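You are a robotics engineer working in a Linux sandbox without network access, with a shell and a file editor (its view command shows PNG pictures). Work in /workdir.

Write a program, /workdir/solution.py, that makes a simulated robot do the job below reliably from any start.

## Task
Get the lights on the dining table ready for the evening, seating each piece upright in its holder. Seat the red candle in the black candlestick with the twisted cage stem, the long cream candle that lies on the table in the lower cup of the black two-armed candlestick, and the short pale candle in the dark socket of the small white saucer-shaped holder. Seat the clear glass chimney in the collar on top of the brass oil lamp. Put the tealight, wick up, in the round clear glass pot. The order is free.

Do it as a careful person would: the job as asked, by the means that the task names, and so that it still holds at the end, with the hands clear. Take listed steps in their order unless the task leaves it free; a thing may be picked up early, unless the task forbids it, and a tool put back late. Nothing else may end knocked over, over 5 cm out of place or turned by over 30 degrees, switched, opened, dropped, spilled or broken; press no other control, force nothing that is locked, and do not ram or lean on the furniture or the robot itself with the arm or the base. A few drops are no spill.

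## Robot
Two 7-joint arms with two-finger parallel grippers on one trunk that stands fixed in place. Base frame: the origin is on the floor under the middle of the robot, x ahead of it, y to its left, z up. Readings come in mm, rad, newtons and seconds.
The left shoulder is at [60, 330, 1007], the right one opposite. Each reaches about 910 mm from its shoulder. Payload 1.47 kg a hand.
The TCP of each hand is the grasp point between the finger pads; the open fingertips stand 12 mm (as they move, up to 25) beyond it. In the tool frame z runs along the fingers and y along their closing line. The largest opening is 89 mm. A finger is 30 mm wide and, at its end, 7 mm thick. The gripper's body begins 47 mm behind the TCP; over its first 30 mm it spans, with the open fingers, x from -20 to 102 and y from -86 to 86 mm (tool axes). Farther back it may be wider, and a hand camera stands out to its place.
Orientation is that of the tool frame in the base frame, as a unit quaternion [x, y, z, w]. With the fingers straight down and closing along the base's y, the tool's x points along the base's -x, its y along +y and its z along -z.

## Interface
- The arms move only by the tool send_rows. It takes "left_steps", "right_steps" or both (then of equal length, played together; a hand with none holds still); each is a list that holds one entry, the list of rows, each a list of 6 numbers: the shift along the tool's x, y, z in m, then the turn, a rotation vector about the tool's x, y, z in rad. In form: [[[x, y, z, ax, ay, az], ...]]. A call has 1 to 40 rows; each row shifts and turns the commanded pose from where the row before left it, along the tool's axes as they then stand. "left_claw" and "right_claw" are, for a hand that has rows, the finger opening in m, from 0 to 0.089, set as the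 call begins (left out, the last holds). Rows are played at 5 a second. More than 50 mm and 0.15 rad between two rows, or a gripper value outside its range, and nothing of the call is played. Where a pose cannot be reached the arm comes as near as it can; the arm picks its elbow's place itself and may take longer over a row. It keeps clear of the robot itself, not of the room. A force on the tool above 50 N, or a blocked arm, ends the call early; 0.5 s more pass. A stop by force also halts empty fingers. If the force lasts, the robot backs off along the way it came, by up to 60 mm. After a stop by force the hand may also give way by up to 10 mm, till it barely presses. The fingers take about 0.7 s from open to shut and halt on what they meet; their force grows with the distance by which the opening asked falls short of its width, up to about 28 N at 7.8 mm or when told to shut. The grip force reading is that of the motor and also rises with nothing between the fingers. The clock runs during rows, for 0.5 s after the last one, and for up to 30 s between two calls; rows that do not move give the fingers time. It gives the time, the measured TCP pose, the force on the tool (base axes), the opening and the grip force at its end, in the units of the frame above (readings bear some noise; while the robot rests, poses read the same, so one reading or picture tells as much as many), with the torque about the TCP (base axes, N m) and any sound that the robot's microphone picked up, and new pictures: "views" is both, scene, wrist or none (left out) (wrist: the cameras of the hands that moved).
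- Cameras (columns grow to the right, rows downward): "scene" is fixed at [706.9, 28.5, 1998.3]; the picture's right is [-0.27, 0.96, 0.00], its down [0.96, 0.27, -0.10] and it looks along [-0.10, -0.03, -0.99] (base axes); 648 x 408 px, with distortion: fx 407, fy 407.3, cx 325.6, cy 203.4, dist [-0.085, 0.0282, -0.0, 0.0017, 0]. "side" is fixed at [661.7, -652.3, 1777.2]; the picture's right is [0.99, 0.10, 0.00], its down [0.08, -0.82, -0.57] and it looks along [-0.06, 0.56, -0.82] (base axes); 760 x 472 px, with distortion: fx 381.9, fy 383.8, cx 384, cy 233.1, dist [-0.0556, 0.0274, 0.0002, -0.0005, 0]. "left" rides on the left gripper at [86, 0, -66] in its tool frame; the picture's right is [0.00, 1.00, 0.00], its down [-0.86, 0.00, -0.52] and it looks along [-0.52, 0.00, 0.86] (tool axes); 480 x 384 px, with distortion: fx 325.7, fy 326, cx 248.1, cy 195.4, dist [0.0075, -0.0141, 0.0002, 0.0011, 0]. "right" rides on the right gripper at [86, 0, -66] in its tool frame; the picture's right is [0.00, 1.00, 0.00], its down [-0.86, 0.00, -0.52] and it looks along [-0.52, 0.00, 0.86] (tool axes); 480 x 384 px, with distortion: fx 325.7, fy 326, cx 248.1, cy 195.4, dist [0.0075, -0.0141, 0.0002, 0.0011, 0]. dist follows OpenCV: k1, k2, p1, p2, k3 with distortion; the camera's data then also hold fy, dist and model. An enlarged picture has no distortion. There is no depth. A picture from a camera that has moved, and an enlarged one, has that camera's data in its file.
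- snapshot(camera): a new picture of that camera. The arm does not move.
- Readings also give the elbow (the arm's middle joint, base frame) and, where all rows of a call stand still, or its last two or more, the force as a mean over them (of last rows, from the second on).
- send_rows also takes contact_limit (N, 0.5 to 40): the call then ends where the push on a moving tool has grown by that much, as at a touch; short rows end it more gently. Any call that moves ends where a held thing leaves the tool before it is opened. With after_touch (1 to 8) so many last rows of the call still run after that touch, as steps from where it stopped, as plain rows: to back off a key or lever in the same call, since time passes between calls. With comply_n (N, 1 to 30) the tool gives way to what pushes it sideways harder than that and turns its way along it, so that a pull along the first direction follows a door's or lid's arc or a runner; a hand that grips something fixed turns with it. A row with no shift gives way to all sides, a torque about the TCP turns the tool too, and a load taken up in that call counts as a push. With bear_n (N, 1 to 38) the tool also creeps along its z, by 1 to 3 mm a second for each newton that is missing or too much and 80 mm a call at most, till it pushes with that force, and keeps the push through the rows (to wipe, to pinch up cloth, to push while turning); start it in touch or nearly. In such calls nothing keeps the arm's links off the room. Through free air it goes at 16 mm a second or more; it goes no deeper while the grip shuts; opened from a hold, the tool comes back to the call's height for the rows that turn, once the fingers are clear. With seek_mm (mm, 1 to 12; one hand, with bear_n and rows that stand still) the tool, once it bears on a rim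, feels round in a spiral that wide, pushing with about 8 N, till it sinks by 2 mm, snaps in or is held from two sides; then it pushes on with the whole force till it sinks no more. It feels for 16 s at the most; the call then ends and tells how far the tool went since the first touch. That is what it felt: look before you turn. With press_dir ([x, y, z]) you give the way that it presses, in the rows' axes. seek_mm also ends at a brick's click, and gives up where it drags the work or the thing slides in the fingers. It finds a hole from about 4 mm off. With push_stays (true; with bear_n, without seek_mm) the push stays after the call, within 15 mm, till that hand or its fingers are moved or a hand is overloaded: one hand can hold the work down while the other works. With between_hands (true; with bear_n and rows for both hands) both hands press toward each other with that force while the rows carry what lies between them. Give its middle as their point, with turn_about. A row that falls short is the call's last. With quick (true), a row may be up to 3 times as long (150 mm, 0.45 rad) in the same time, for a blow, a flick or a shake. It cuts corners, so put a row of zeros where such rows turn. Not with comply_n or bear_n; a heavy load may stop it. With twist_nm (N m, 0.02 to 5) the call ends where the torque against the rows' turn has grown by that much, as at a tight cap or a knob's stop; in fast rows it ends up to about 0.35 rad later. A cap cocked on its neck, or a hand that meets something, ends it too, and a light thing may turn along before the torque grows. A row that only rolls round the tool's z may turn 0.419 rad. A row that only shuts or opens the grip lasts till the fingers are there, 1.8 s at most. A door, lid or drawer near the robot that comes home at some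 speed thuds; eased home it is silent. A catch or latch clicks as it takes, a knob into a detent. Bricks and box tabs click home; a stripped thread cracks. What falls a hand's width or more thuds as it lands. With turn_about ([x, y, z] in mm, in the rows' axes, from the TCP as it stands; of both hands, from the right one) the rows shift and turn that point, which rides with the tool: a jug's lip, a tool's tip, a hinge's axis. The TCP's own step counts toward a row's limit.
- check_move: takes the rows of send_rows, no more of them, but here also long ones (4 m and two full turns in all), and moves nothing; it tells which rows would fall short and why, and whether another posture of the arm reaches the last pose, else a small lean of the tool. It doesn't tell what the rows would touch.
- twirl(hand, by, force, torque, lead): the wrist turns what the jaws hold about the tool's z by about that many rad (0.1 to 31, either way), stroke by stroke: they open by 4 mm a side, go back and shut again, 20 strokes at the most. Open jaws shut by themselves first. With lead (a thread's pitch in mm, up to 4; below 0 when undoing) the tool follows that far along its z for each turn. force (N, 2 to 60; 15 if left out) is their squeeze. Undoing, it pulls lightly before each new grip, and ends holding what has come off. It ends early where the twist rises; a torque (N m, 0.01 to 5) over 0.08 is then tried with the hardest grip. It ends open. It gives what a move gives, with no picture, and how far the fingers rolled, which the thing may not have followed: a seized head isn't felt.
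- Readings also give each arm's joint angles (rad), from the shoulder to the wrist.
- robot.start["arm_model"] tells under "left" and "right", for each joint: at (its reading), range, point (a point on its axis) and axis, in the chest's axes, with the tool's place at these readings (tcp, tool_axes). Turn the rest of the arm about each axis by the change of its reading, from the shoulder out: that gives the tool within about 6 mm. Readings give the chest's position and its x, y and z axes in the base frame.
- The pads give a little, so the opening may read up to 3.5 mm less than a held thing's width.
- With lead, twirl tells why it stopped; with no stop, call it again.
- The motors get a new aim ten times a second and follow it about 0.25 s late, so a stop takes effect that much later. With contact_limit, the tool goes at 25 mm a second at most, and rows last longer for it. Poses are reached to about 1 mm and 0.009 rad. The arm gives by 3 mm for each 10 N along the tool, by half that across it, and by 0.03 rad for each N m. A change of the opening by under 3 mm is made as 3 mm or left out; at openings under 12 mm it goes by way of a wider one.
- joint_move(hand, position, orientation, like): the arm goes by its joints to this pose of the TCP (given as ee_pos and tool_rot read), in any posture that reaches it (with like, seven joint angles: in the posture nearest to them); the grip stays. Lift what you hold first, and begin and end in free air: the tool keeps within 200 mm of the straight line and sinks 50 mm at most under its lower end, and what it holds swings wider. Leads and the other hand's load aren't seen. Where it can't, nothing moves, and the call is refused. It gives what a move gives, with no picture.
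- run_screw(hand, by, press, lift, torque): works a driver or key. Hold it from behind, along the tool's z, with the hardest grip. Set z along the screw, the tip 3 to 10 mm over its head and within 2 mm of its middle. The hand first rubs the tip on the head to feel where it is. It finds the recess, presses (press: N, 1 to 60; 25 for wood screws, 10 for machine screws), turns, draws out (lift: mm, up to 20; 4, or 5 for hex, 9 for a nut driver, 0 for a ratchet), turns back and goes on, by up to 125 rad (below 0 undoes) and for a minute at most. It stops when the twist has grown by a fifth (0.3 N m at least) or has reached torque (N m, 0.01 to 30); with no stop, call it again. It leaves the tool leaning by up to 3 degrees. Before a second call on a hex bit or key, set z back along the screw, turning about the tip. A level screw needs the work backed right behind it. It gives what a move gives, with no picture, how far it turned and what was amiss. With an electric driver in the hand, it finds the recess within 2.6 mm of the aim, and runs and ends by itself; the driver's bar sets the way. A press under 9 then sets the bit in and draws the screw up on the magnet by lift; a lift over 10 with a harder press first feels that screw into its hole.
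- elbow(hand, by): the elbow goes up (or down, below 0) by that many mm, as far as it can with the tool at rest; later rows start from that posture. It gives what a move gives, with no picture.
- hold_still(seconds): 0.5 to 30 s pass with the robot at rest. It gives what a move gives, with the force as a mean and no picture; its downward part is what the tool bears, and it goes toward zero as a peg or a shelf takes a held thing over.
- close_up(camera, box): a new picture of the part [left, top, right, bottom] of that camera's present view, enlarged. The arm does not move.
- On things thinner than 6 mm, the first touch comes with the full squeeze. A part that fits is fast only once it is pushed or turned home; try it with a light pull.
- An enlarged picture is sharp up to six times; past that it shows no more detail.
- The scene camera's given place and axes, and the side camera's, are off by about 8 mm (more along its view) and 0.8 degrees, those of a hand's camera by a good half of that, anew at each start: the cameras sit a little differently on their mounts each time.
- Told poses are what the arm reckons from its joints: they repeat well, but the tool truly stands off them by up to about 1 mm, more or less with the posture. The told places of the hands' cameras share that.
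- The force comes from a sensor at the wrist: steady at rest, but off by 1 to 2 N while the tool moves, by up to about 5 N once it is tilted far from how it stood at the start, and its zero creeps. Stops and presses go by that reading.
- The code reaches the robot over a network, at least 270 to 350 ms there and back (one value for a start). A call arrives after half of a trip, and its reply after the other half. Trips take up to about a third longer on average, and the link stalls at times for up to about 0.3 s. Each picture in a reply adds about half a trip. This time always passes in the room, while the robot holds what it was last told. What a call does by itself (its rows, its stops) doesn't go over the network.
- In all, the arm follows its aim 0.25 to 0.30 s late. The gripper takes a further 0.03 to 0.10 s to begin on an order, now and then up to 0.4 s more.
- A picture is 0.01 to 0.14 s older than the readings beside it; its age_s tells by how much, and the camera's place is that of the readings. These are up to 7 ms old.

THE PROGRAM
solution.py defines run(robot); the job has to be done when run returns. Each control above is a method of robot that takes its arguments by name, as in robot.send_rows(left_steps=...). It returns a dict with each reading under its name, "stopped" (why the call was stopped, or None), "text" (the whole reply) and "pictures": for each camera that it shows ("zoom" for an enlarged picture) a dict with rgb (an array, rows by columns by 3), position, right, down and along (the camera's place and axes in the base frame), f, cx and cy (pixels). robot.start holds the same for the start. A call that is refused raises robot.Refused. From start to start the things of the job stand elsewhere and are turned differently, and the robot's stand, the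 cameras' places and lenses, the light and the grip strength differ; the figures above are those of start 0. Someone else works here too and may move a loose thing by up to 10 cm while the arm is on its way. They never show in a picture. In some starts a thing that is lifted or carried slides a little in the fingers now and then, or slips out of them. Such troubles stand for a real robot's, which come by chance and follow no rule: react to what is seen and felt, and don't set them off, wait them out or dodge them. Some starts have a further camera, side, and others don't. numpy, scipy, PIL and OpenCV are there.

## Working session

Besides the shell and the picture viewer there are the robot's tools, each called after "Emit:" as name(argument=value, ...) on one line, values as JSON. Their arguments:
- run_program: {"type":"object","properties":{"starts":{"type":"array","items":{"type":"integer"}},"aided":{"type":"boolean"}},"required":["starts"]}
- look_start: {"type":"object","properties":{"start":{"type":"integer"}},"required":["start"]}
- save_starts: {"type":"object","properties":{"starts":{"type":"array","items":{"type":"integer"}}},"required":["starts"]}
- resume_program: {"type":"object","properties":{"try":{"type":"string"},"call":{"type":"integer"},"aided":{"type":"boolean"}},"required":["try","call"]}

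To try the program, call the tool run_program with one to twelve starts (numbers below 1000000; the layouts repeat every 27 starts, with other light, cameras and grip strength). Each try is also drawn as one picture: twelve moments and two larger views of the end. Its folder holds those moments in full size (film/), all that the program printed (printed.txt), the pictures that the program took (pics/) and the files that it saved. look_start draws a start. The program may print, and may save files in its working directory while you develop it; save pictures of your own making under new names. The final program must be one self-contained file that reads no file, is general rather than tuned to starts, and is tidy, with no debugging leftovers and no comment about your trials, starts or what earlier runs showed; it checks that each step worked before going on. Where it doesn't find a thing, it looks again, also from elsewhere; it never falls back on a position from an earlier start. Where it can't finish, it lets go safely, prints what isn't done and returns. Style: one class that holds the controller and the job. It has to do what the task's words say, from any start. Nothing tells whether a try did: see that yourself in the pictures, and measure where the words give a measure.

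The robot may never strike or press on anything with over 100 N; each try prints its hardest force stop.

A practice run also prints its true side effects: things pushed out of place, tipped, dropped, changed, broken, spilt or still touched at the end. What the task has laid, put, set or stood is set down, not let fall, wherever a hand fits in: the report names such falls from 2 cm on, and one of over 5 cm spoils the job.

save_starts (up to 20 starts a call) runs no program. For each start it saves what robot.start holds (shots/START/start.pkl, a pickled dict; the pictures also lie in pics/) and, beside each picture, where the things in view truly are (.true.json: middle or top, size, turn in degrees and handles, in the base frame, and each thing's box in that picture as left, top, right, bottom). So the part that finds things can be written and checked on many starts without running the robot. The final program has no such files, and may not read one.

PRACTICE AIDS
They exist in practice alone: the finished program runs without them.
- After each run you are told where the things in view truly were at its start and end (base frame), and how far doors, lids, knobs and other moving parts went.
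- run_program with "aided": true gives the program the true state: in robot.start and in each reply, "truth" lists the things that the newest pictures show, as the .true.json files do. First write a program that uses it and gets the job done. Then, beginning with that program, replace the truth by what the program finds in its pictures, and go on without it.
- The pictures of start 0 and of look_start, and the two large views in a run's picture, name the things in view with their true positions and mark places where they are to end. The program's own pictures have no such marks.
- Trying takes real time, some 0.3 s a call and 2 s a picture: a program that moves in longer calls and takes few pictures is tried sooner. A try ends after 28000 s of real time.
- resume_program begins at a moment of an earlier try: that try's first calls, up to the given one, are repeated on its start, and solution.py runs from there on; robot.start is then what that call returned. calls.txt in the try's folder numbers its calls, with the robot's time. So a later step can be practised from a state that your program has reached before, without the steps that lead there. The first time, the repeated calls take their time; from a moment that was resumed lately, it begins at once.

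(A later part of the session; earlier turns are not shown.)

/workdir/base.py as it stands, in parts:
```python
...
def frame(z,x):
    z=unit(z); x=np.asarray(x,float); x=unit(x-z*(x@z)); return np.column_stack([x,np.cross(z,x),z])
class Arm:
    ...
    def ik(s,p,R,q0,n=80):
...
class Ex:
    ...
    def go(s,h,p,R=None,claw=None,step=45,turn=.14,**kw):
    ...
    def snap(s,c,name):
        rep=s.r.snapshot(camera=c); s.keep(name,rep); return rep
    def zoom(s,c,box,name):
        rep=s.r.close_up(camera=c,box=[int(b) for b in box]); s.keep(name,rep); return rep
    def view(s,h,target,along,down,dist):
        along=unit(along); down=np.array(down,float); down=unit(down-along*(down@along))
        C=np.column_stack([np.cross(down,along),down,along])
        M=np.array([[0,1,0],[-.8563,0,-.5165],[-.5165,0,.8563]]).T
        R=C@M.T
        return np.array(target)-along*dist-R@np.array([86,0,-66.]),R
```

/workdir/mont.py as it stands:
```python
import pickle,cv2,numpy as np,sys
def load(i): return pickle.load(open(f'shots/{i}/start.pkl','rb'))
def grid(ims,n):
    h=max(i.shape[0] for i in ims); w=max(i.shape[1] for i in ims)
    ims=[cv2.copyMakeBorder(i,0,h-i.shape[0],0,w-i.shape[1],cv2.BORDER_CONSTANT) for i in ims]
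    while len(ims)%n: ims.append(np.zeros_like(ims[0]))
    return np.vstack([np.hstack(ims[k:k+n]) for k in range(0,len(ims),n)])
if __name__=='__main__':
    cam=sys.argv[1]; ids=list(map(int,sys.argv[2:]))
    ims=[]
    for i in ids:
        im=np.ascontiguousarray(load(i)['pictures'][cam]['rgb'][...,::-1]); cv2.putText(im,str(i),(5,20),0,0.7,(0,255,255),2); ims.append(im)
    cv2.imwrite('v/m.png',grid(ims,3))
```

```bash
cd /workdir; ls runs/003_start0 runs/003_start0/pics | head -80; head -c 3500 runs/003_start0/printed.txt; cat runs/003_start0/calls.txt | head
```

```text
runs/003_start0:
calls.txt
cham.pkl
cham_z.pkl
cream.pkl
cream_z.pkl
film
film.png
l1.pkl
lampA.pkl
lampA_z.pkl
lampB.pkl
lampB_z.pkl
pics
pot.pkl
pot2.pkl
pot2_z.pkl
pot_z.pkl
printed.txt
s0.pkl
solution.py
tea.pkl
tea_z.pkl
twin.pkl
twin_z.pkl
twist.pkl
twist_z.pkl
z_left.pkl
z_scene.pkl
z_side.pkl
z_side2.pkl

runs/003_start0/pics:
000_left.json
000_left.png
000_right.json
000_right.png
000_scene.json
000_scene.png
000_side.json
000_side.png
001_zoom.json
001_zoom.png
002_zoom.json
002_zoom.png
003_zoom.json
003_zoom.png
004_left.json
004_left.png
005_zoom.json
005_zoom.png
009_left.json
009_left.png
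011_left.json
011_left.png
012_zoom.json
012_zoom.png
015_left.json
015_left.png
016_zoom.json
016_zoom.png
018_left.json
018_left.png
019_zoom.json
019_zoom.png
021_left.json
021_left.png
022_zoom.json
022_zoom.png
026_right.json
026_right.png
027_zoom.json
027_zoom.png
029_right.json
029_right.png
030_zoom.json
030_zoom.png
033_right.json
033_right.png
034_zoom.json
2.01 times; it has an f, cx and cy of its own
{'position': array([ 706.9,   28.5, 1998.3]), 'right': array([-0.2699,  0.9629,  0.    ]), 'down': array([ 0.9578,  0.2684, -0.1027]), 'along': array([-0.0989, -0.0277, -0.9947]), 'f': 820.1, 'cx': 273.8, 'cy': 67.7, 'age_s': 0.031, 'rgb': (411, 648, 3)}
{'position': array([ 661.7, -652.3, 1777.2]), 'right': array([0.9947, 0.1026, 0.    ]), 'down': array([ 0.0845, -0.8196, -0.5667]), 'along': array([-0.0581,  0.5637, -0.8239]), 'f': 811.9, 'cx': 215.2, 'cy': 286.3, 'age_s': 0.045, 'rgb': (473, 760, 3)}
{'position': array([ 661.7, -652.3, 1777.2]), 'right': array([0.9947, 0.1026, 0.    ]), 'down': array([ 0.0845, -0.8196, -0.5667]), 'along': array([-0.0581,  0.5637, -0.8239]), 'f': 2215.8, 'cx': -184.2, 'cy': -329.3, 'age_s': 0.041, 'rgb': (473, 760, 3)}
taken dict_keys(['stopped', 'text', 'taken', 'truth', 'pictures'])
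{'position': array([ 213.9,  112.8, 1371. ]), 'right': array([-8.0e-04,  1.0e+00, -1.6e-03]), 'down': array([0.8561, 0.0016, 0.5169]), 'along': array([ 0.5169, -0.001 , -0.8561]), 'f': 323.7, 'cx': 248.5, 'cy': 195.5, 'age_s': 0.048, 'rgb': (384, 480, 3)}
go right [ 400. -330. 1200.] err [-0.2 -0.3 -0.3] 0.0 q [0.948, -0.496, -0.613, 1.712, -0.286, 1.836, -2.826] F [-0.4, -0.1, -0.1] gap 88.9 0.1 t 3.8 None
go left [ 450.  250. 1150.] err [-0.3  0.  -0.5] 0.0049 q [0.571, -0.246, -0.307, 1.758, -0.072, 1.62, -2.873] F [0.1, -0.4, 0.2] gap 88.9 0.1 t 5.8 None
go left [552.2 240.  907.6] err [-60.8   5.5 141.5] 1.8469 q [2.382, -1.225, -1.023, 2.075, -1.566, 2.368, -3.06] F [0.4, -0.1, 0.2] gap 88.9 0.1 t 9.2 None
go left [ 719.6  300.  1084.5] err [-228.3  -54.   -35. ] 1.8492 q [2.382, -1.223, -1.023, 2.073, -1.564, 2.368, -3.06] F [0.6, 0.0, 0.3] gap 88.9 0.1 t 11.1 None
go left [ 695.5  145.7 1093.1] err [-203.9   99.4  -44.7] 2.0073 q [2.354, -1.176, -1.042, 2.073, -1.532, 2.318, -3.06] F [0.2, -0.2, 0.3] gap 88.9 0.1 t 12.9 None
go left [ 567.4   51.8 1046.9] err [-75.8 193.2   1.6] 2.0887 q [2.354, -1.178, -1.04, 2.073, -1.532, 2.318, -3.06] F [0.1, -0.1, 0.2] gap 88.9 0.1 t 14.8 None
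go left [ 430.  330. 1150.] err [-0.4 -0.1  0.7] 0.0082 q [2.056, -1.262, -0.7, 1.723, -0.991, 2.309, -2.131] F [0.0, 0.2, -0.6] gap 88.9 0.0 t 18.4 None
go right [ 704.2 -274.   917.6] err [-203.3  -35.6  188.6] 2.1012 q [2.339, -1.292, -0.846, 1.904, -1.588, 2.505, -3.06] F [-0.5, 0.5, 0.7] gap 88.9 0.0 t 20.8 None
go right [ 671.  -274.   858.5] err [-170.5  -37.4  247.5] 2.1177 q [2.335, -1.288, -0.85, 1.904, -1.587, 2.505, -3.06] F [-0.3, 0.0, 0.1] gap 88.9 0.1 t 22.6 None
go right [ 646.2 -450.   883.9] err [-145.7  138.6  222.1] 2.1049 q [2.335, -1.288, -0.85, 1.904, -1.587, 2.505, -3.06] F [-0.3, 0.1, 0.2] gap 88.9 0.0 t 24.4 None
go right [ 628.5 -185.9  944. ] err [-128.  -125.5  162. ] 2.8917 q [2.335, -1.288, -0.85, 1.904, -1.587, 2.505, -3.06] F [-0.1, 0.0, 0.2] gap 88.9 0.0 t 26.3 None
go right [ 508.2 -100.   946.1] err [  -7.9 -210.3  157.7] 2.1035 q [2.339, -1.288, -0.857, 1.901, -1.581, 2.506, -3.058] F [0.1, -0.4, 0.2] gap 88.9 0.0 t 28.1 None
t: 28.1
left_ee_pos: [429.5, 330.1, 1150.7]
left_tool_rot: [0.001, 1.0, 0.002, 0.004]
left_contact_force: [-0.1, 0.1, 0.0]
left_wrist_torque: [0.0, -0.02, 0.0]
left_finger_gap: 88.9
left_gripper_force: 0.1
left_joint angles: [2.056, -1.26, -0.7, 1.723, -0.991, 2.309, -2.135]
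left_elbow: [213.8, 549.9, 1135.1]
right_ee_pos: [500.3, -310.3, 1103.8]
right_tool_rot: [-0.406, 0.868, -0.288, -0.003]
right_contact_force: [0.1, -0.4, 0.2]
ri1 0.2 s close_up
2 0.6 s close_up
3 1.1 s close_up
4 1.5 s snapshot
5 1.9 s close_up
6 3.8 s send_rows
7 5.8 s send_rows
8 6.1 s snapshot
9 9.2 s send_rows
10 9.5 s snapshot
```

```bash
cd /workdir; cat > solution.py <<'E'
import sys; sys.path.insert(0,'/workdir')
from base import *
def run(robot):
    e=Ex(robot)
    D=frame([0,0,-1],[-1,0,0])
    U=[0,0,1]
    e.go('right',[400,-330,1200],D)
    e.go('left',[450,250,1150],D); e.snap('left','l1')
    for n,t,al,d in [('twist',[860,300,1000],[1,0,-.6],260),('twin',[834,118,1010],[1,-.2,-.6],260),('lampA',[740,0,900],[1,-.3,-1.],330),('cham',[710,240,780],[1,0,-1.],300),('short',[590,345,770],[1,0,-1.5],230)]:
        p,R=e.view('left',t,al,U,d); e.go('left',p,R); e.snap('left',n); e.zoom('left',[120,70,360,310],n+'_z')
    e.go('left',[430,330,1150],D)
    for n,t,al,d in [('pot',[862,-274,790],[1,0,-1.2],300),('pot2',[862,-274,790],[1,0,-.4],300),('tea',[764,-450,770],[1,0,-1.],230),('lampB',[740,0,860],[.6,1,-.4],330),('cream',[660,-100,770],[.6,0,-1],330)]:
        p,R=e.view('right',t,al,U,d); e.go('right',p,R); e.snap('right',n); e.zoom('right',[120,70,360,310],n+'_z')
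    print(e.last['text'])
E
cat > show.py <<'E'
import pickle,cv2,numpy as np,sys,glob
from mont import grid
run=sorted(glob.glob('runs/*'))[-1] if sys.argv[1]=='-' else glob.glob('runs/'+sys.argv[1]+'*')[0]
ims=[]
for n in sys.argv[3:]:
    p=list(pickle.load(open(f'{run}/{n}.pkl','rb'))['pictures'].values())[0]
    im=p['rgb'][...,::-1]
    if p['down'][2]>0.2: im=im[::-1,::-1]
    im=np.ascontiguousarray(im); cv2.putText(im,n,(5,20),0,0.6,(0,255,255),1); ims.append(im)
cv2.imwrite('v/m.png',grid(ims,int(sys.argv[2])))
E
```

```text
(no output)
```

Emit:
run_program(starts=[0])

```text
start 0: the program ran to its end; ended at 38 s after 34 calls; force stops 0; side effects: none; picture: runs/004_start0/film.png
truly, at the start (base frame, mm): spare candle middle [580.0, -20.0, 770.0], turned 180.0 degrees; twisted candlestick socket top [860.0, 300.0, 995.0], turned 180.0 degrees; spare candle middle [660.0, -100.0, 770.0], turned 180.0 degrees; twin candlestick low socket top [834.0, 118.0, 1006.0], turned 180.0 degrees; candle middle [590.0, 345.0, 770.0], turned 180.0 degrees; chamberstick socket top [710.0, 240.0, 772.0], turned 120.0 degrees; lamp chimney middle [647.0, 130.0, 845.0], turned -56.0 degrees; lamp gallery top [740.0, 0.0, 900.0], turned 180.0 degrees; tealight middle [764.0, -450.0, 767.0], turned 3.0 degrees; glass pot top [862.0, -274.0, 768.0], turned 130.0 degrees
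truly, at the end (base frame, mm): spare candle middle [580.0, -20.0, 770.0], turned 180.0 degrees; twisted candlestick socket top [860.0, 300.0, 995.0], turned 180.0 degrees; spare candle middle [660.0, -100.0, 770.0], turned 180.0 degrees; twin candlestick low socket top [834.0, 118.0, 1006.0], turned 180.0 degrees; candle middle [590.0, 345.0, 770.0], turned 180.0 degrees; chamberstick socket top [710.0, 240.0, 772.0], turned 120.0 degrees; lamp chimney middle [647.0, 130.0, 845.0], turned -56.0 degrees; lamp gallery top [740.0, 0.0, 900.0], turned 180.0 degrees; tealight middle [764.0, -450.0, 767.0], turned 3.0 degrees; glass pot top [862.0, -274.0, 768.0], turned 130.0 degrees; lamp wick wheel middle [740.0, 52.0, 888.0], turned to 0.0 degrees (shut 0.0, open 90.0); oil lamp middle [740.0, 0.0, 841.0], turned 180.0 degrees; twin candlestick middle [872.0, 85.0, 985.0], turned 180.0 degrees; glass pot middle [862.0, -274.0, 805.0], turned 130.0 degrees; enamel chamberstick middle [698.0, 240.0, 782.0], turned 180.0 degrees
truly, parts that move: lamp wick wheel turns from 0 (shut) to 90 (open) degrees: 0 at the start, 0 to 0 on the way, 0 at the end
[0.2 1.2 0.5] 0.0061 q [0.005, 0.363, 0.059, 1.325, -0.066, 0.969, -3.061] F [0.3, -0.3, -0.6] gap 88.9 0.1 t 6.4 None
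go left [ 719.2  141.  1124.8] err [0.8 0.  0.9] 0.0055 q [0.171, 0.372, 0.162, 1.295, -0.138, 0.988, -2.981] F [0.0, 0.3, 0.1] gap 88.9 0.1 t 8.9 None
go left [ 607.8   39.7 1087. ] err [-0.4  0.   0.3] 0.0078 q [0.298, 0.291, 0.255, 1.415, -0.14, 1.185, -2.864] F [0.1, 0.0, 0.1] gap 88.9 0.0 t 12.1 None
go left [597.2 240.  948.7] err [ 1.  -0.6  0.4] 0.0057 q [0.072, 0.108, 0.112, 2.044, -0.077, 0.749, -2.911] F [-0.4, -1.0, -0.1] gap 88.9 0.1 t 14.9 None
go left [551.3 345.  899.3] err [-0.4  0.8  0.5] 0.0057 q [-0.798, 0.162, 0.792, 2.114, -0.155, 0.873, -3.063] F [-0.1, -0.2, -0.1] gap 88.9 0.1 t 17.3 None
go left [ 430.  330. 1150.] err [ 1.1 -0.4  0.4] 0.0035 q [-2.033, 0.525, 2.375, 1.824, -0.358, 1.702, -2.777] F [0.1, -0.2, 0.2] gap 88.9 0.0 t 20.6 None
go right [ 764.9 -274.   968.2] err [-0.9 -1.   1.2] 0.0048 q [2.813, -0.949, -2.217, 0.902, -0.757, 1.405, -2.784] F [-0.1, 0.0, 0.2] gap 88.9 0.0 t 24.9 None
go right [ 691.9 -274.   900.7] err [ 0.  -0.5  0.4] 0.0076 q [2.344, -0.55, -2.222, 1.983, -1.325, 0.375, -2.077] F [0.1, 0.1, 0.6] gap 88.9 0.1 t 27.3 None
go right [ 700.7 -450.   889.2] err [ 1.4  2.6 -1.7] 0.0083 q [2.182, -0.831, -2.098, 1.571, -0.819, 0.962, -2.88] F [-0.4, 0.0, -0.2] gap 88.9 0.0 t 30.5 None
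go right [ 635.1 -174.8  971.7] err [ 19.6 -81.9 -25.8] 0.336 q [2.046, -1.693, -1.216, 1.906, -1.567, 1.382, -3.061] F [0.1, -0.1, 0.1] gap 88.9 0.1 t 34.2 None
go right [ 576.1 -100.   986.8] err [ 0.3 -0.2  0.5] 0.0084 q [2.639, -1.251, -1.29, 1.494, -1.258, 1.855, -2.054] F [-0.3, 0.1, 0.0] gap 88.9 0.1 t 37.3 None
t: 37.3
left_ee_pos: [431.2, 329.7, 1150.5]
left_tool_rot: [-0.001, 1.0, -0.001, -0.001]
left_contact_force: [0.0, -0.3, 0.1]
left_wrist_torque: [0.04, 0.0, 0.0]
left_finger_gap: 88.9
left_gripper_force: 0.1
left_joint angles: [-2.028, 0.524, 2.37, 1.82, -0.358, 1.705, -2.777]
left_elbow: [41.8, 448.9, 1279.0]
right_ee_pos: [576.4, -100.2, 987.3]
right_tool_rot: [0.002, 1.0, 0.003, 0.001]
right_contact_force: [-0.3, 0.1, 0.0]
right_wrist_torque: [-0.02, -0.05, 0.01]
right_finger_gap: 88.9
right_gripper_force: 0.1
right_joint angles: [2.639, -1.251, -1.29, 1.494, -1.258, 1.855, -2.054]
right_elbow: [323.9, -418.1, 1113.1]
right joints allow a turn about the tool's z of: [5.411, -0.873]
chest position: [0.1, 0.0, 1007.1]
chest axes: [[1.0, 0.0, -0.0001], [0.0, 1.0, 0.0001], [0.0001, -0.0001, 1.0]]
```

```bash
cd /workdir; python3 show.py - 4 twist twist_z twin twin_z lampA lampA_z cham cham_z short short_z pot pot_z pot2 pot2_z tea tea_z lampB lampB_z cream l1
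```

```text
(no output)
```

View /workdir/v/m.png

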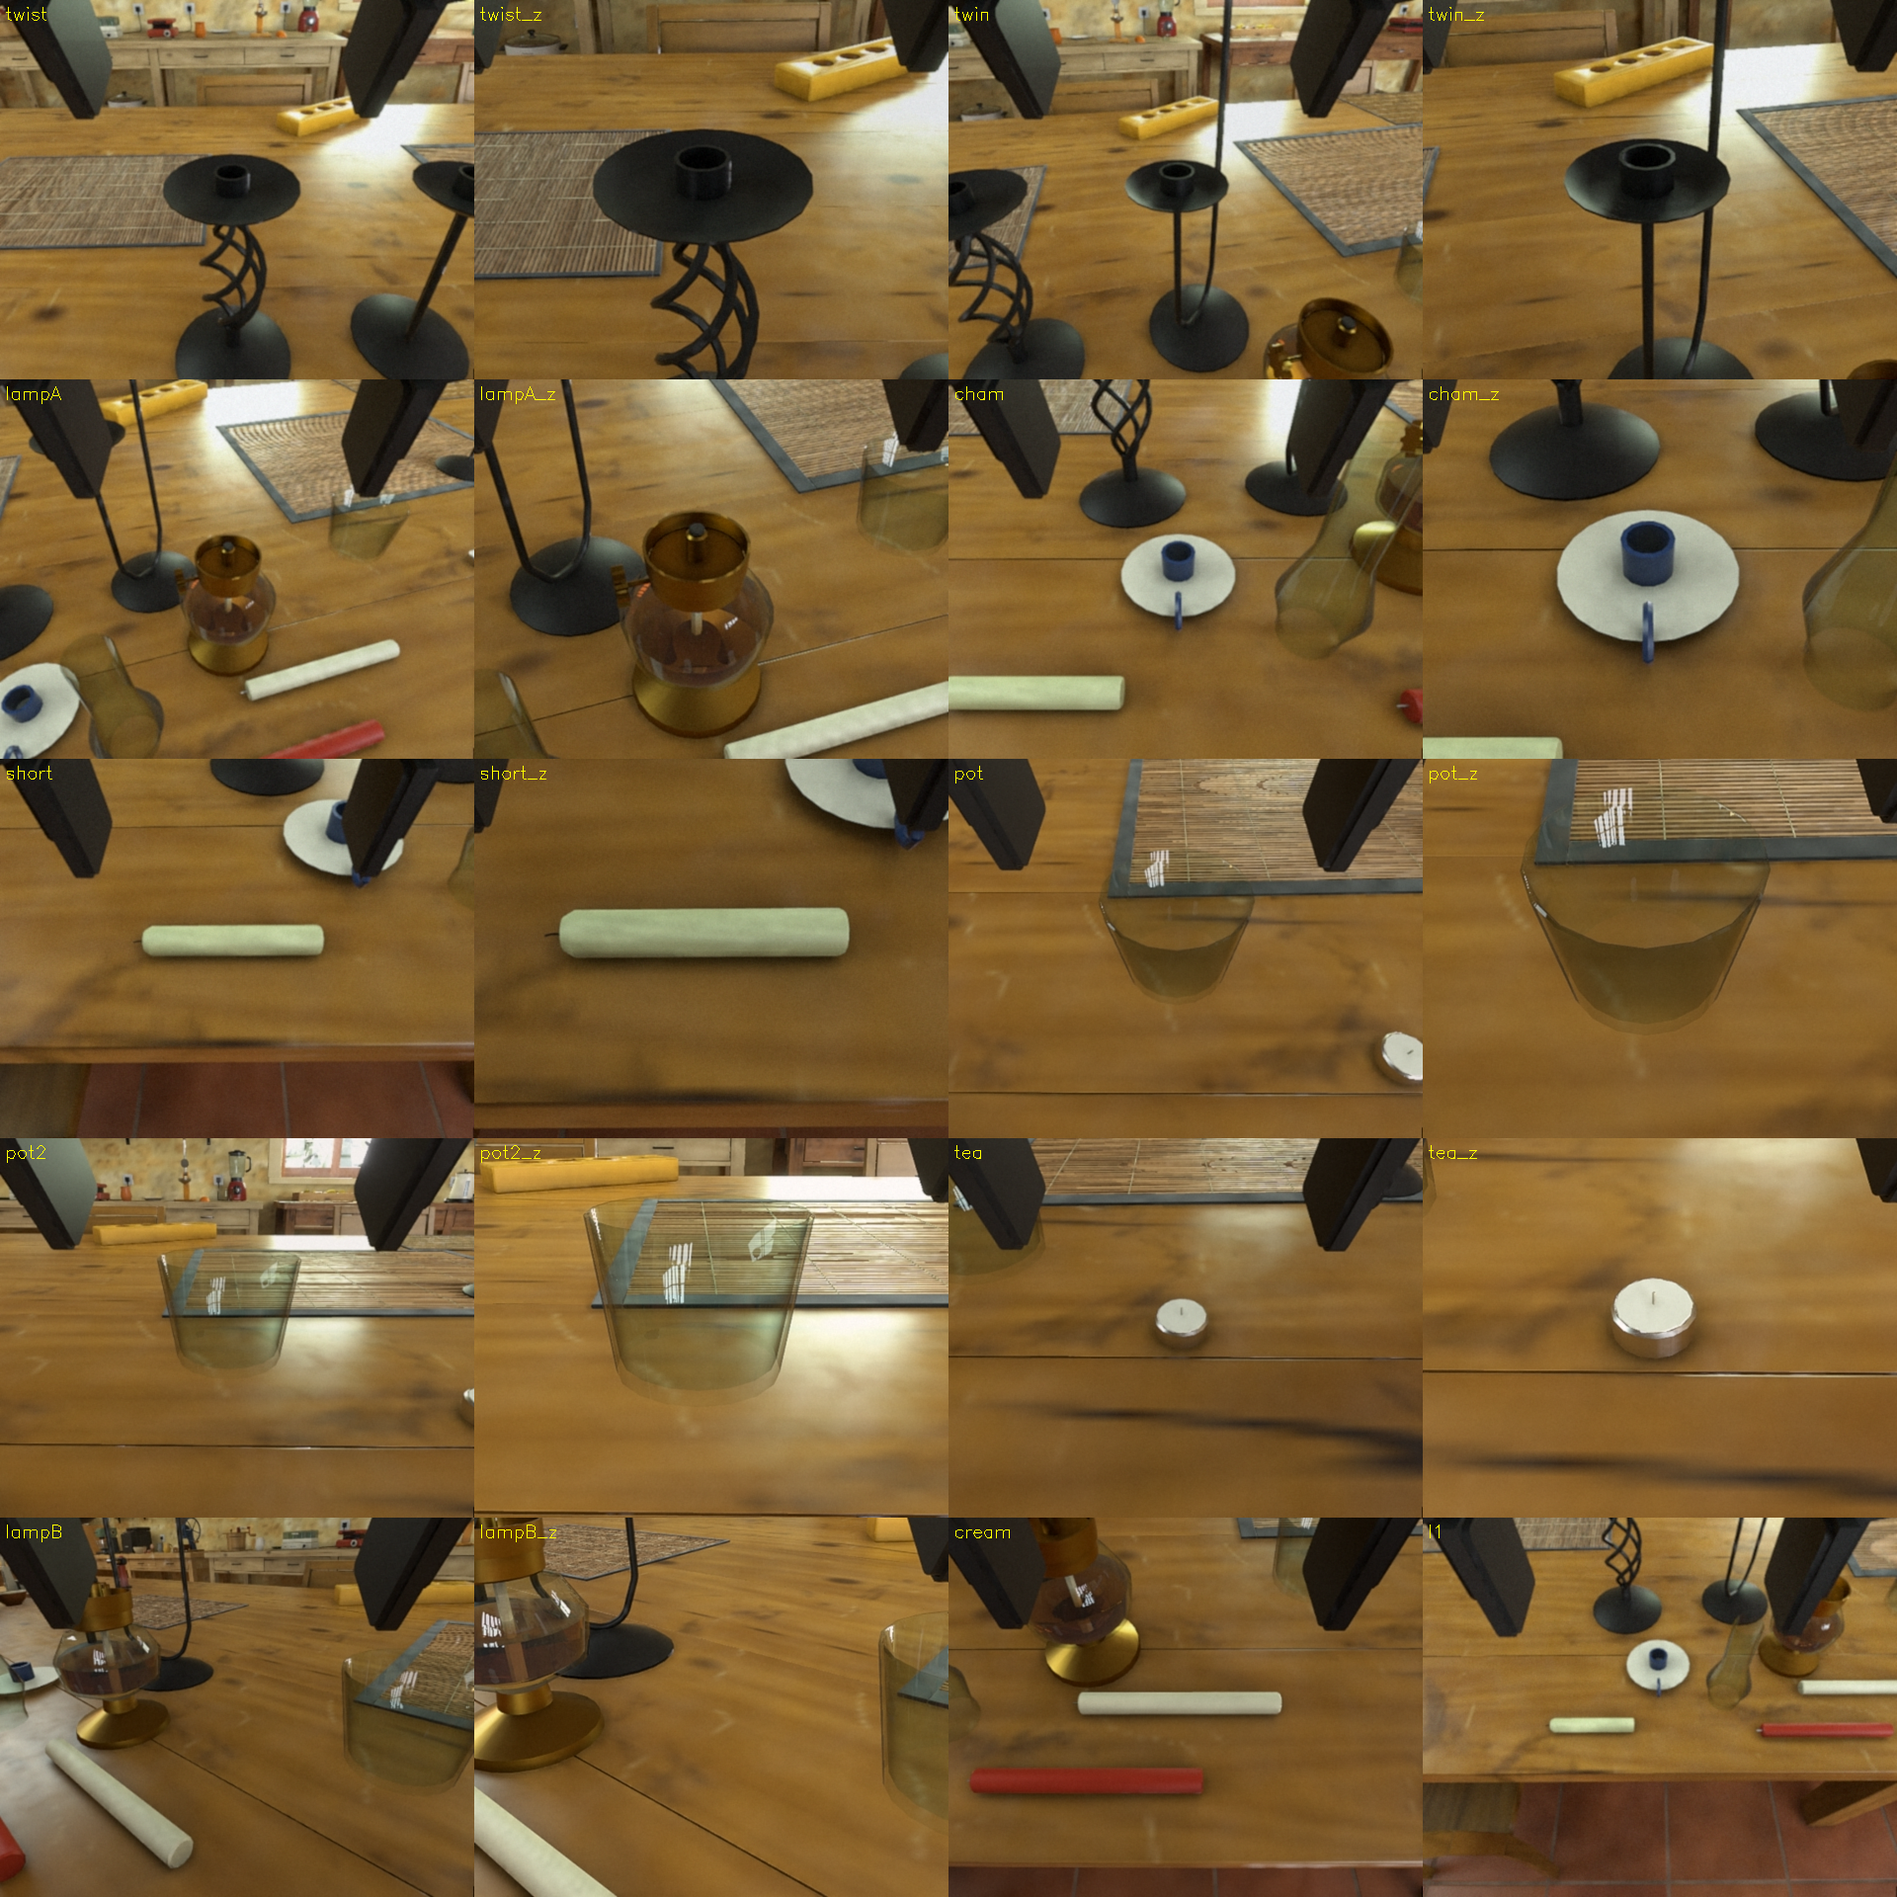

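```bash
cd /workdir; cat > solution.py <<'E'
import sys; sys.path.insert(0,'/workdir')
from base import *
def run(robot):
    e=Ex(robot)
    A={h:Arm(robot.start['arm_model'][h]) for h in('left','right')}
    def jm(h,p,R,q0=None):
        q,ok=A[h].ik(np.array(p,float),R,q0 if q0 is not None else e.last[h+'_joint angles']); print('want',q.round(3),ok); e.jm(h,p,R,q)
    U=[0,0,1]
    D=frame([0,0,-1],[-1,0,0])
    e.go('right',[400,-380,1200],D)
    e.go('left',[430,100,1050],D)
    p,R=e.view('right',[430,100,1130],[0,1,0],U,400)
    jm('right',p,R,[0.0,0.3,-0.3,1.3,1.0,0.8,2.0])
    e.snap('right','side89')
    e.go('left',[430,100,1050],frame([0,0,-1],[0,1,0]))
    for g in (89,54,37,22,0):
        e.go('left',[430,100,1050],frame([0,0,-1],[0,1,0]),claw=g); e.last=robot.hold_still(seconds=1); print(e.last['left_finger_gap'],e.last['left_gripper_force'])
        e.snap('right',f'back{g}'); e.zoom('right',[140,70,340,230],f'back{g}z'); e.snap('left',f'own{g}')
    e.go('left',[430,100,1050],D,claw=22); e.snap('right','side22'); e.zoom('right',[140,70,340,230],f'side22z')
    print(e.last['text'])
E
```

```text
(no output)
```

Emit:
run_program(starts=[0], aided=true)

```text
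start 0: the program ran to its end; ended at 39 s after 33 calls; force stops 0; side effects: none; picture: runs/005_start0/film.png
truly, at the start (base frame, mm): spare candle middle [580.0, -20.0, 770.0], turned 180.0 degrees; twisted candlestick socket top [860.0, 300.0, 995.0], turned 180.0 degrees; spare candle middle [660.0, -100.0, 770.0], turned 180.0 degrees; twin candlestick low socket top [834.0, 118.0, 1006.0], turned 180.0 degrees; candle middle [590.0, 345.0, 770.0], turned 180.0 degrees; chamberstick socket top [710.0, 240.0, 772.0], turned 120.0 degrees; lamp chimney middle [647.0, 130.0, 845.0], turned -56.0 degrees; lamp gallery top [740.0, 0.0, 900.0], turned 180.0 degrees; tealight middle [764.0, -450.0, 767.0], turned 3.0 degrees; glass pot top [862.0, -274.0, 768.0], turned 130.0 degrees
truly, at the end (base frame, mm): spare candle middle [580.0, -20.0, 770.0], turned 180.0 degrees; twisted candlestick socket top [860.0, 300.0, 995.0], turned 180.0 degrees; spare candle middle [660.0, -100.0, 770.0], turned 180.0 degrees; twin candlestick low socket top [834.0, 118.0, 1006.0], turned 180.0 degrees; candle middle [590.0, 345.0, 770.0], turned 180.0 degrees; chamberstick socket top [710.0, 240.0, 772.0], turned 120.0 degrees; lamp chimney middle [647.0, 130.0, 845.0], turned -56.0 degrees; lamp gallery top [740.0, 0.0, 900.0], turned 180.0 degrees; tealight middle [764.0, -450.0, 767.0], turned 3.0 degrees; glass pot top [862.0, -274.0, 768.0], turned 130.0 degrees; lamp wick wheel middle [740.0, 52.0, 888.0], turned to 0.0 degrees (shut 0.0, open 90.0); oil lamp middle [740.0, 0.0, 841.0], turned 180.0 degrees; enamel chamberstick middle [698.0, 240.0, 782.0], turned 180.0 degrees
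truly, parts that move: lamp wick wheel turns from 0 (shut) to 90 (open) degrees: 0 at the start, 0 to 0 on the way, 0 at the end
go right [ 400. -380. 1200.] err [-0.2  0.2 -0.2] 0.002 q [0.956, -0.539, -0.691, 1.696, -0.347, 1.859, -2.908] F [-0.5, 0.2, -0.1] gap 88.9 0.1 t 1.9 None
go left [ 430.  100. 1050.] err [-0.9  0.2 -0.1] 0.002 q [0.654, -0.15, -0.091, 1.965, -0.012, 1.328, -2.576] F [0.1, 0.3, 0.7] gap 88.9 0.0 t 4.1 None
want [ 0.031 -0.343 -0.209  2.095  0.939  1.602  1.332] True
jm right [ 430. -199. 1170.] [430.0, -198.8, 1169.7] [0.035, -0.346, -0.211, 2.096, 0.937, 1.599, 1.332] 9.8 None
go left [ 430.  100. 1050.] err [-1.4 -0.7 -0.8] 0.0524 q [3.061, -1.787, -0.475, 1.813, -1.574, 2.681, -3.065] F [0.0, 0.1, 0.3] gap 88.9 0.1 t 13.7 None
go left [ 430.  100. 1050.] err [-2.7  0.8 -0.3] 0.0525 q [3.058, -1.787, -0.473, 1.812, -1.562, 2.681, -3.056] F [-0.1, 0.1, 0.0] gap 88.9 0.0 t 14.7 None
88.9 0.0
go left [ 430.  100. 1050.] err [-2.7  0.8 -0.3] 0.0427 q [3.058, -1.785, -0.475, 1.812, -1.562, 2.681, -3.063] F [0.1, -0.1, 0.0] gap 53.9 0.0 t 19.3 None
53.9 0.1
go left [ 430.  100. 1050.] err [-2.7  0.8 -0.3] 0.0427 q [3.058, -1.785, -0.475, 1.812, -1.562, 2.681, -3.063] F [0.1, -0.1, -0.1] gap 36.8 0.0 t 23.3 None
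36.8 0.0
go left [ 430.  100. 1050.] err [-2.7  0.8 -0.3] 0.0427 q [3.058, -1.785, -0.475, 1.812, -1.562, 2.681, -3.063] F [-0.1, -0.1, 0.1] gap 22.0 0.0 t 27.8 None
22.0 0.1
go left [ 430.  100. 1050.] err [-2.7  0.8 -0.3] 0.0427 q [3.058, -1.785, -0.475, 1.812, -1.562, 2.681, -3.063] F [0.0, -0.3, -0.1] gap 0.0 22.5 t 31.9 None
0.0 22.3
go left [ 430.  100. 1050.] err [-0.6  0.  -0.1] 0.0092 q [2.693, -1.501, -0.834, 1.826, -1.26, 2.26, -1.621] F [-0.2, -0.3, -0.2] gap 22.0 0.0 t 37.9 None
t: 37.9
left_ee_pos: [429.4, 100.0, 1049.9]
left_tool_rot: [-0.002, 1.0, 0.004, -0.001]
left_contact_force: [-0.2, -0.3, -0.2]
left_wrist_torque: [0.04, -0.03, 0.0]
left_finger_gap: 22.0
left_gripper_force: 0.0
left_joint angles: [2.693, -1.501, -0.834, 1.826, -1.26, 2.26, -1.621]
left_elbow: [338.1, 421.1, 1061.9]
right_ee_pos: [429.9, -199.0, 1169.5]
right_tool_rot: [0.617, -0.615, -0.347, -0.349]
right_contact_force: [-0.1, 0.3, -0.1]
right_wrist_torque: [0.0, 0.01, -0.03]
right_finger_gap: 88.9
right_gripper_force: 0.1
right_joint angles: [0.035, -0.344, -0.213, 2.096, 0.937, 1.6, 1.33]
right_elbow: [10.0, -342.8, 1300.0]
left joints allow a turn about the tool's z of: [1.396, -5.411]
chest position: [0.0, 0.1, 1007.1]
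chest axes: [[1.0, 0.0, 0.0], [0.0, 1.0, 0.0], [0.0, 0.0, 1.0]]
```

```bash
cd /workdir; python3 show.py - 4 side89 side22 side22z own22 back89 back54 back37 back22 back89z back54z back37z back22z
```

```text
(no output)
```

View /workdir/v/m.png

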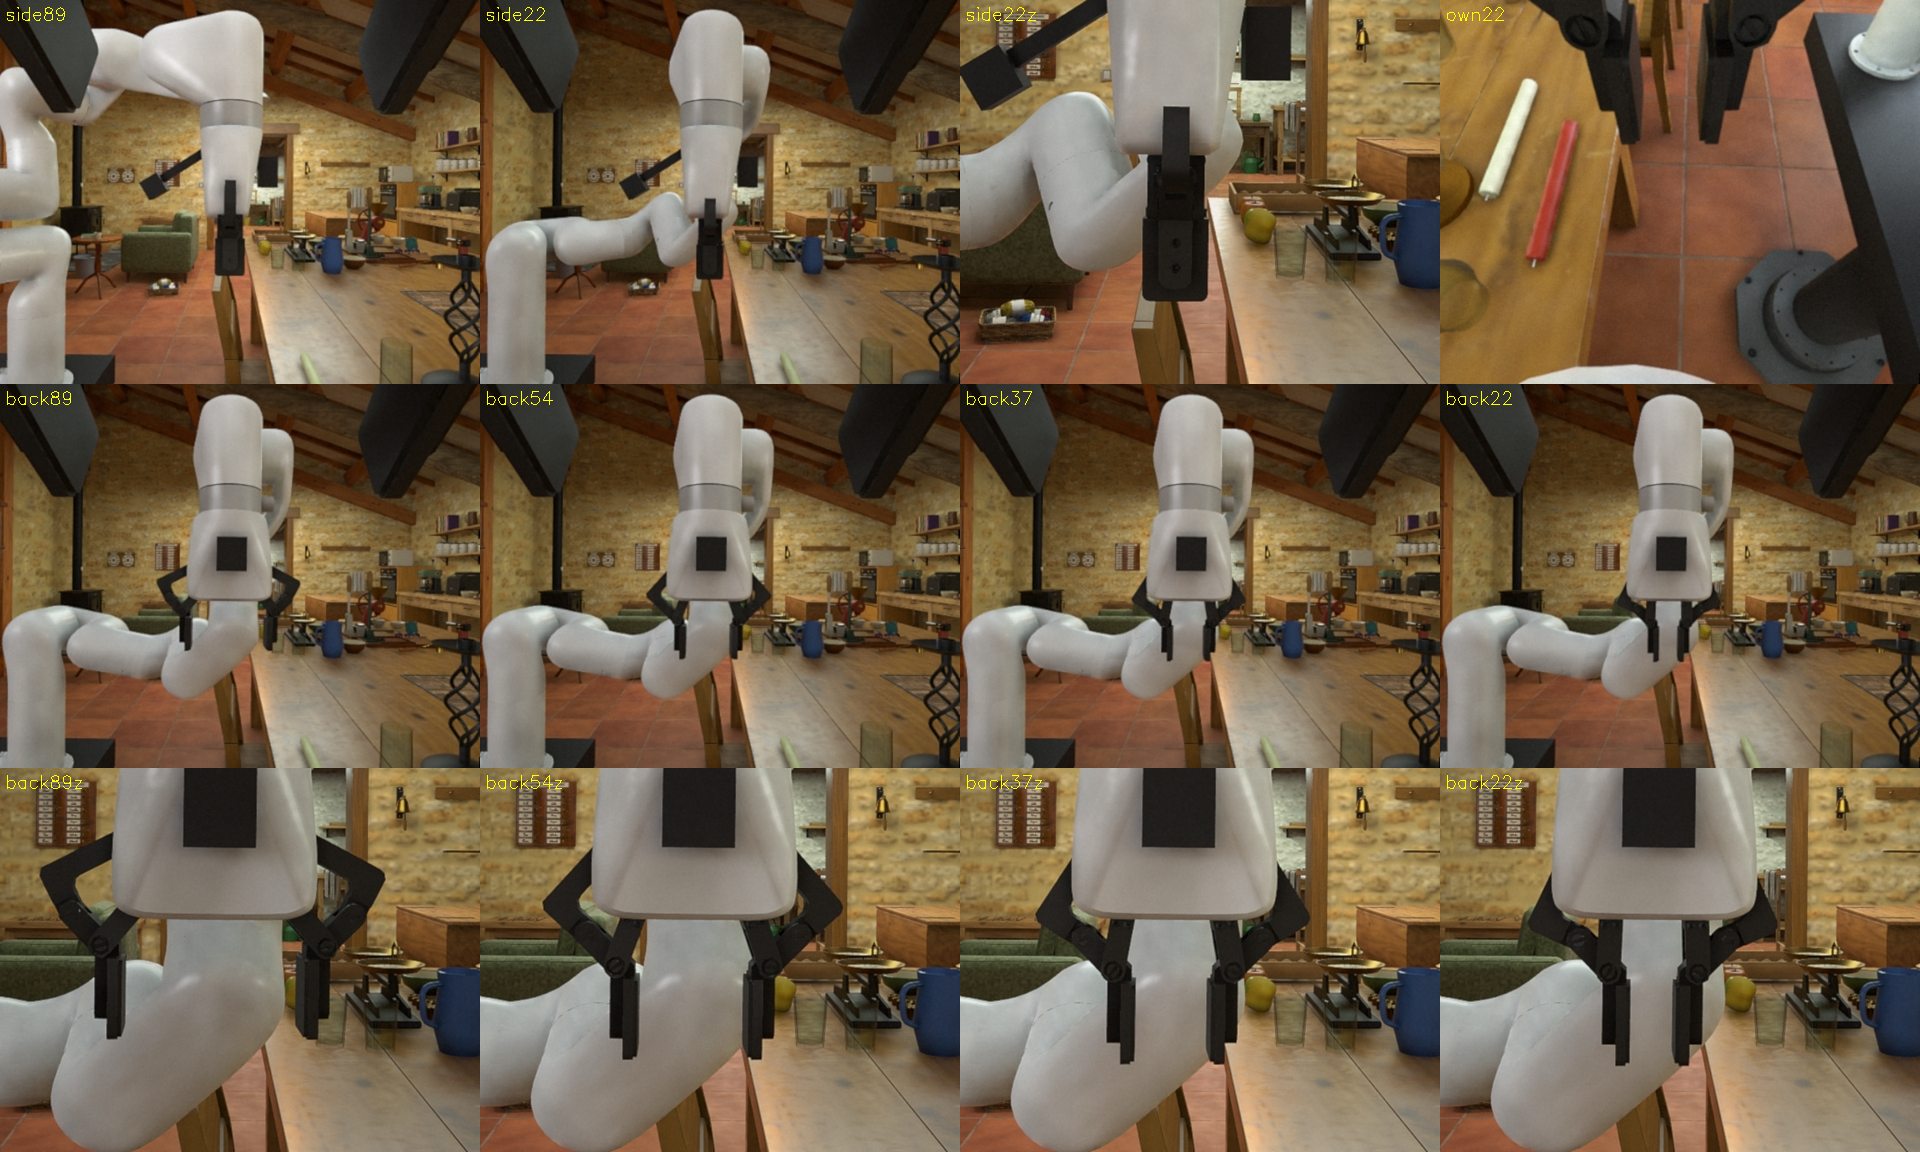

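```bash
cd /workdir; cat > solution.py <<'E'
import sys; sys.path.insert(0,'/workdir')
from base import *
def run(robot):
    e=Ex(robot)
    A={h:Arm(robot.start['arm_model'][h]) for h in('left','right')}
    def jm(h,p,R,q0=None):
        q,ok=A[h].ik(np.array(p,float),R,q0 if q0 is not None else e.last[h+'_joint angles']); print('want',q.round(3),ok)
        if ok: e.jm(h,p,R,q)
        return ok
    U=[0,0,1]
    D=frame([0,0,-1],[-1,0,0])
    sc=robot.start['pictures']['scene']
    def box(c,P,r):
        d=np.array(P)-c['position']; z=d@c['along']; u=c['cx']+c['f']*(d@c['right'])/z; v=c['cy']+c['f']*(d@c['down'])/z; k=c['f']*r/z
        return [u-k,v-k,u+k,v+k]
    for i,P in enumerate([[720,-330,780],[720,0,800],[720,280,800]]): e.zoom('scene',box(sc,P,230),f'sc{i}')
    jm('right',[250,-450,1250],frame([0,0,-1],[1,0,0]),[0,-.3,0,1.4,0,1.7,0])
    jm('left',[400,330,1200],frame([0,0,-1],[1,0,0]),[0,-.3,0,1.4,0,1.7,0])
    for h,c in (('left',np.array([640,330,760])),('right',np.array([660,-330,760]))):
        k=0
        for off,yaw in [((-30,0,380),0),((-30,0,380),60),((-30,0,380),-60),((-130,0,330),0),((-60,100,330),0),((-60,-100,330),0),((-180,0,330),110),((-180,0,330),-110)]:
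            a=np.radians(yaw); off=np.array(off,float)
            p,R=e.view(h,c,-off,[-np.cos(a),-np.sin(a),0],np.linalg.norm(off))
            if jm(h,p,R): e.snap(h,f'cal_{h}{k}'); k+=1
        jm(h,[300,450*np.sign(c[1]),1250],frame([0,0,-1],[1,0,0]),[0,-.3,0,1.4,0,1.7,0])
    # profiles
    for h,n,t,al,d in [('left','chimS',[647,130,850],[1,-.5,-.25],330),('left','chamS',[710,240,785],[1,-.1,-.35],280),('left','twistS',[860,300,1005],[1,0,-.1],300),('left','twinS',[850,100,1080],[1,-.45,-.1],420),('left','twinB',[850,100,820],[1,-.45,-.5],420),
                       ('right','lampS',[740,0,860],[1,.8,-.15],350),('right','potS',[862,-274,805],[1,0,-.3],330),('right','teaS',[764,-450,770],[1,-.3,-.5],260),('right','tall',[950,-660,1050],[1,-.5,-.1],700),('right','tall2',[950,-660,1050],[1,-.9,-.1],700)]:
        p,R=e.view(h,t,al,[0,0,1],d)
        q0=[0,0,0,1.6,-.4,.6,-2.7] if h=='left' else [0,0,0,1.6,.4,.6,2.7]
        if n=='lampS': jm('left',[300,450,1250],frame([0,0,-1],[1,0,0]),[0,-.3,0,1.4,0,1.7,0])
        if n in('chimS','lampS'): jm(h,[400,p[1],1200],R,q0)
        if jm(h,p,R):
            e.snap(h,n); w={'chamS':80,'twistS':70,'teaS':40,'potS':75}.get(n,110); e.zoom(h,[248-w,195-w,248+w,195+w],n+'_z')
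E
```

```text
(no output)
```

Emit:
run_program(starts=[0], aided=true)

```text
start 0: the program ran to its end; ended at 94 s after 59 calls; force stops 0; side effects: none; picture: runs/006_start0/film.png
truly, at the start (base frame, mm): spare candle middle [580.0, -20.0, 770.0], turned 180.0 degrees; twisted candlestick socket top [860.0, 300.0, 995.0], turned 180.0 degrees; spare candle middle [660.0, -100.0, 770.0], turned 180.0 degrees; twin candlestick low socket top [834.0, 118.0, 1006.0], turned 180.0 degrees; candle middle [590.0, 345.0, 770.0], turned 180.0 degrees; chamberstick socket top [710.0, 240.0, 772.0], turned 120.0 degrees; lamp chimney middle [647.0, 130.0, 845.0], turned -56.0 degrees; lamp gallery top [740.0, 0.0, 900.0], turned 180.0 degrees; tealight middle [764.0, -450.0, 767.0], turned 3.0 degrees; glass pot top [862.0, -274.0, 768.0], turned 130.0 degrees
truly, at the end (base frame, mm): spare candle middle [580.0, -20.0, 770.0], turned 180.0 degrees; twisted candlestick socket top [860.0, 300.0, 995.0], turned 180.0 degrees; spare candle middle [660.0, -100.0, 770.0], turned 180.0 degrees; twin candlestick low socket top [834.0, 118.0, 1006.0], turned 180.0 degrees; candle middle [590.0, 345.0, 770.0], turned 180.0 degrees; chamberstick socket top [710.0, 240.0, 772.0], turned 120.0 degrees; lamp chimney middle [647.0, 130.0, 845.0], turned -56.0 degrees; lamp gallery top [740.0, 0.0, 900.0], turned 180.0 degrees; tealight middle [764.0, -450.0, 767.0], turned 3.0 degrees; glass pot top [862.0, -274.0, 768.0], turned 130.0 degrees
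truly, parts that move: lamp wick wheel turns from 0 (shut) to 90 (open) degrees: 0 at the start, 0 to 0 on the way, 0 at the end
.344 -1.074  2.451  0.371  0.198 -0.461] True
jm right [ 578. -399.  988.] [578.5, -399.2, 988.4] [0.923, -0.342, -1.072, 2.45, 0.389, 0.197, -0.482] 53.6 None
want [ 1.293 -0.81  -1.334  2.157 -0.309  0.934 -1.927] True
jm right [ 539. -368. 1007.] [539.3, -367.8, 1007.3] [1.293, -0.805, -1.337, 2.155, -0.297, 0.932, -1.939] 56.7 None
want [ 2.196 -1.205 -1.145  2.039 -1.561  2.111 -3.024] False
want [-0.082 -0.509 -0.208  1.652 -0.11   1.987 -0.309] True
jm right [ 300 -450 1250] [300.5, -449.4, 1249.7] [-0.082, -0.508, -0.206, 1.653, -0.113, 1.986, -0.305] 59.9 None
want [ 0.747 -1.029 -0.304  2.455 -0.346  0.885 -3.024] True
jm left [ 400.  226. 1200.] [399.7, 225.8, 1200.4] [0.763, -1.033, -0.311, 2.454, -0.368, 0.89, -3.012] 63.9 None
want [ 0.634 -0.478 -0.659  2.94  -0.638 -0.161 -3.014] True
jm left [455. 226. 939.] [454.1, 226.3, 938.2] [0.618, -0.471, -0.654, 2.937, -0.691, -0.166, -2.971] 66.1 None
want [ 1.069  0.071 -0.917  2.647 -0.04  -0.241 -3.024] True
jm left [555. 256. 881.] [554.7, 255.7, 881.3] [0.995, 0.063, -0.831, 2.646, 0.016, -0.234, -3.079] 68.8 None
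want [ 2.034  0.057 -1.996  2.256 -0.052 -0.018 -3.024] True
jm left [ 666.  300. 1064.] [665.9, 299.9, 1064.8] [2.002, 0.061, -1.955, 2.253, 0.007, -0.012, -3.072] 71.8 None
want [ 3.024  0.481 -3.024  2.486  0.5    0.141 -3.024] False
want [ 3.024  0.062 -2.89   2.292  0.428  0.334 -3.024] False
want [-0.082 -0.509 -0.208  1.652 -0.11   1.987 -0.309] True
jm left [ 300  450 1250] [299.3, 449.8, 1250.2] [-0.082, -0.51, -0.206, 1.653, -0.112, 1.99, -0.309] 76.7 None
want [ 0.182 -0.915  0.133  2.486  0.585  0.757  2.519] True
jm right [ 400. -152. 1200.] [400.1, -151.9, 1199.9] [0.159, -0.918, 0.145, 2.485, 0.611, 0.768, 2.494] 80.8 None
want [ 1.131 -0.033 -0.762  2.378  1.971  0.245  0.951] True
jm right [ 550. -152.  928.] [550.4, -151.6, 928.3] [1.133, -0.033, -0.763, 2.377, 1.974, 0.243, 0.949] 83.5 None
want [ 0.82   0.329 -0.584  2.172  1.203 -0.042  2.252] True
jm right [ 654. -274.  909.] [653.8, -273.5, 908.6] [0.824, 0.328, -0.588, 2.176, 1.178, -0.038, 2.274] 86.8 None
want [ 0.823  0.479 -0.894  2.16   1.006  0.19   2.575] True
jm right [ 643. -414.  874.] [642.8, -413.7, 874.0] [0.815, 0.476, -0.887, 2.161, 1.002, 0.19, 2.576] 89.1 None
want [ 2.267  1.258 -2.545  2.681  0.76   0.721  2.901] True
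jm right [ 419. -395. 1143.] [419.5, -394.7, 1142.5] [2.208, 1.293, -2.525, 2.674, 0.843, 0.768, 2.84] 92.7 None
want [ 1.317  2.029 -2.588  2.195  1.405  1.702  3.024] False
```

```bash
cd /workdir; R=$(ls -d runs/* | tail -1); ls $R | tr '\n' ' '; python3 show.py - 4 chimS_z chamS_z twistS_z twinS twinB lampS_z potS_z teaS_z tall tall2 cal_left0 cal_right0
```

```text
cal_left0.pkl cal_left1.pkl cal_left2.pkl cal_left3.pkl cal_left4.pkl cal_left5.pkl cal_left6.pkl cal_right0.pkl cal_right1.pkl cal_right2.pkl cal_right3.pkl cal_right4.pkl cal_right5.pkl cal_right6.pkl calls.txt chamS.pkl chamS_z.pkl chimS.pkl chimS_z.pkl film film.png lampS.pkl lampS_z.pkl pics potS.pkl potS_z.pkl printed.txt sc0.pkl sc1.pkl sc2.pkl solution.py tall.pkl tall_z.pkl teaS.pkl teaS_z.pkl twistS.pkl twistS_z.pkl Traceback (most recent call last):
  File "/workdir/show.py", line 6, in <module>
    p=list(pickle.load(open(f'{run}/{n}.pkl','rb'))['pictures'].values())[0]
                       ~~~~^^^^^^^^^^^^^^^^^^^^^^^
FileNotFoundError: [Errno 2] No such file or directory: 'runs/006_start0/twinS.pkl'
```

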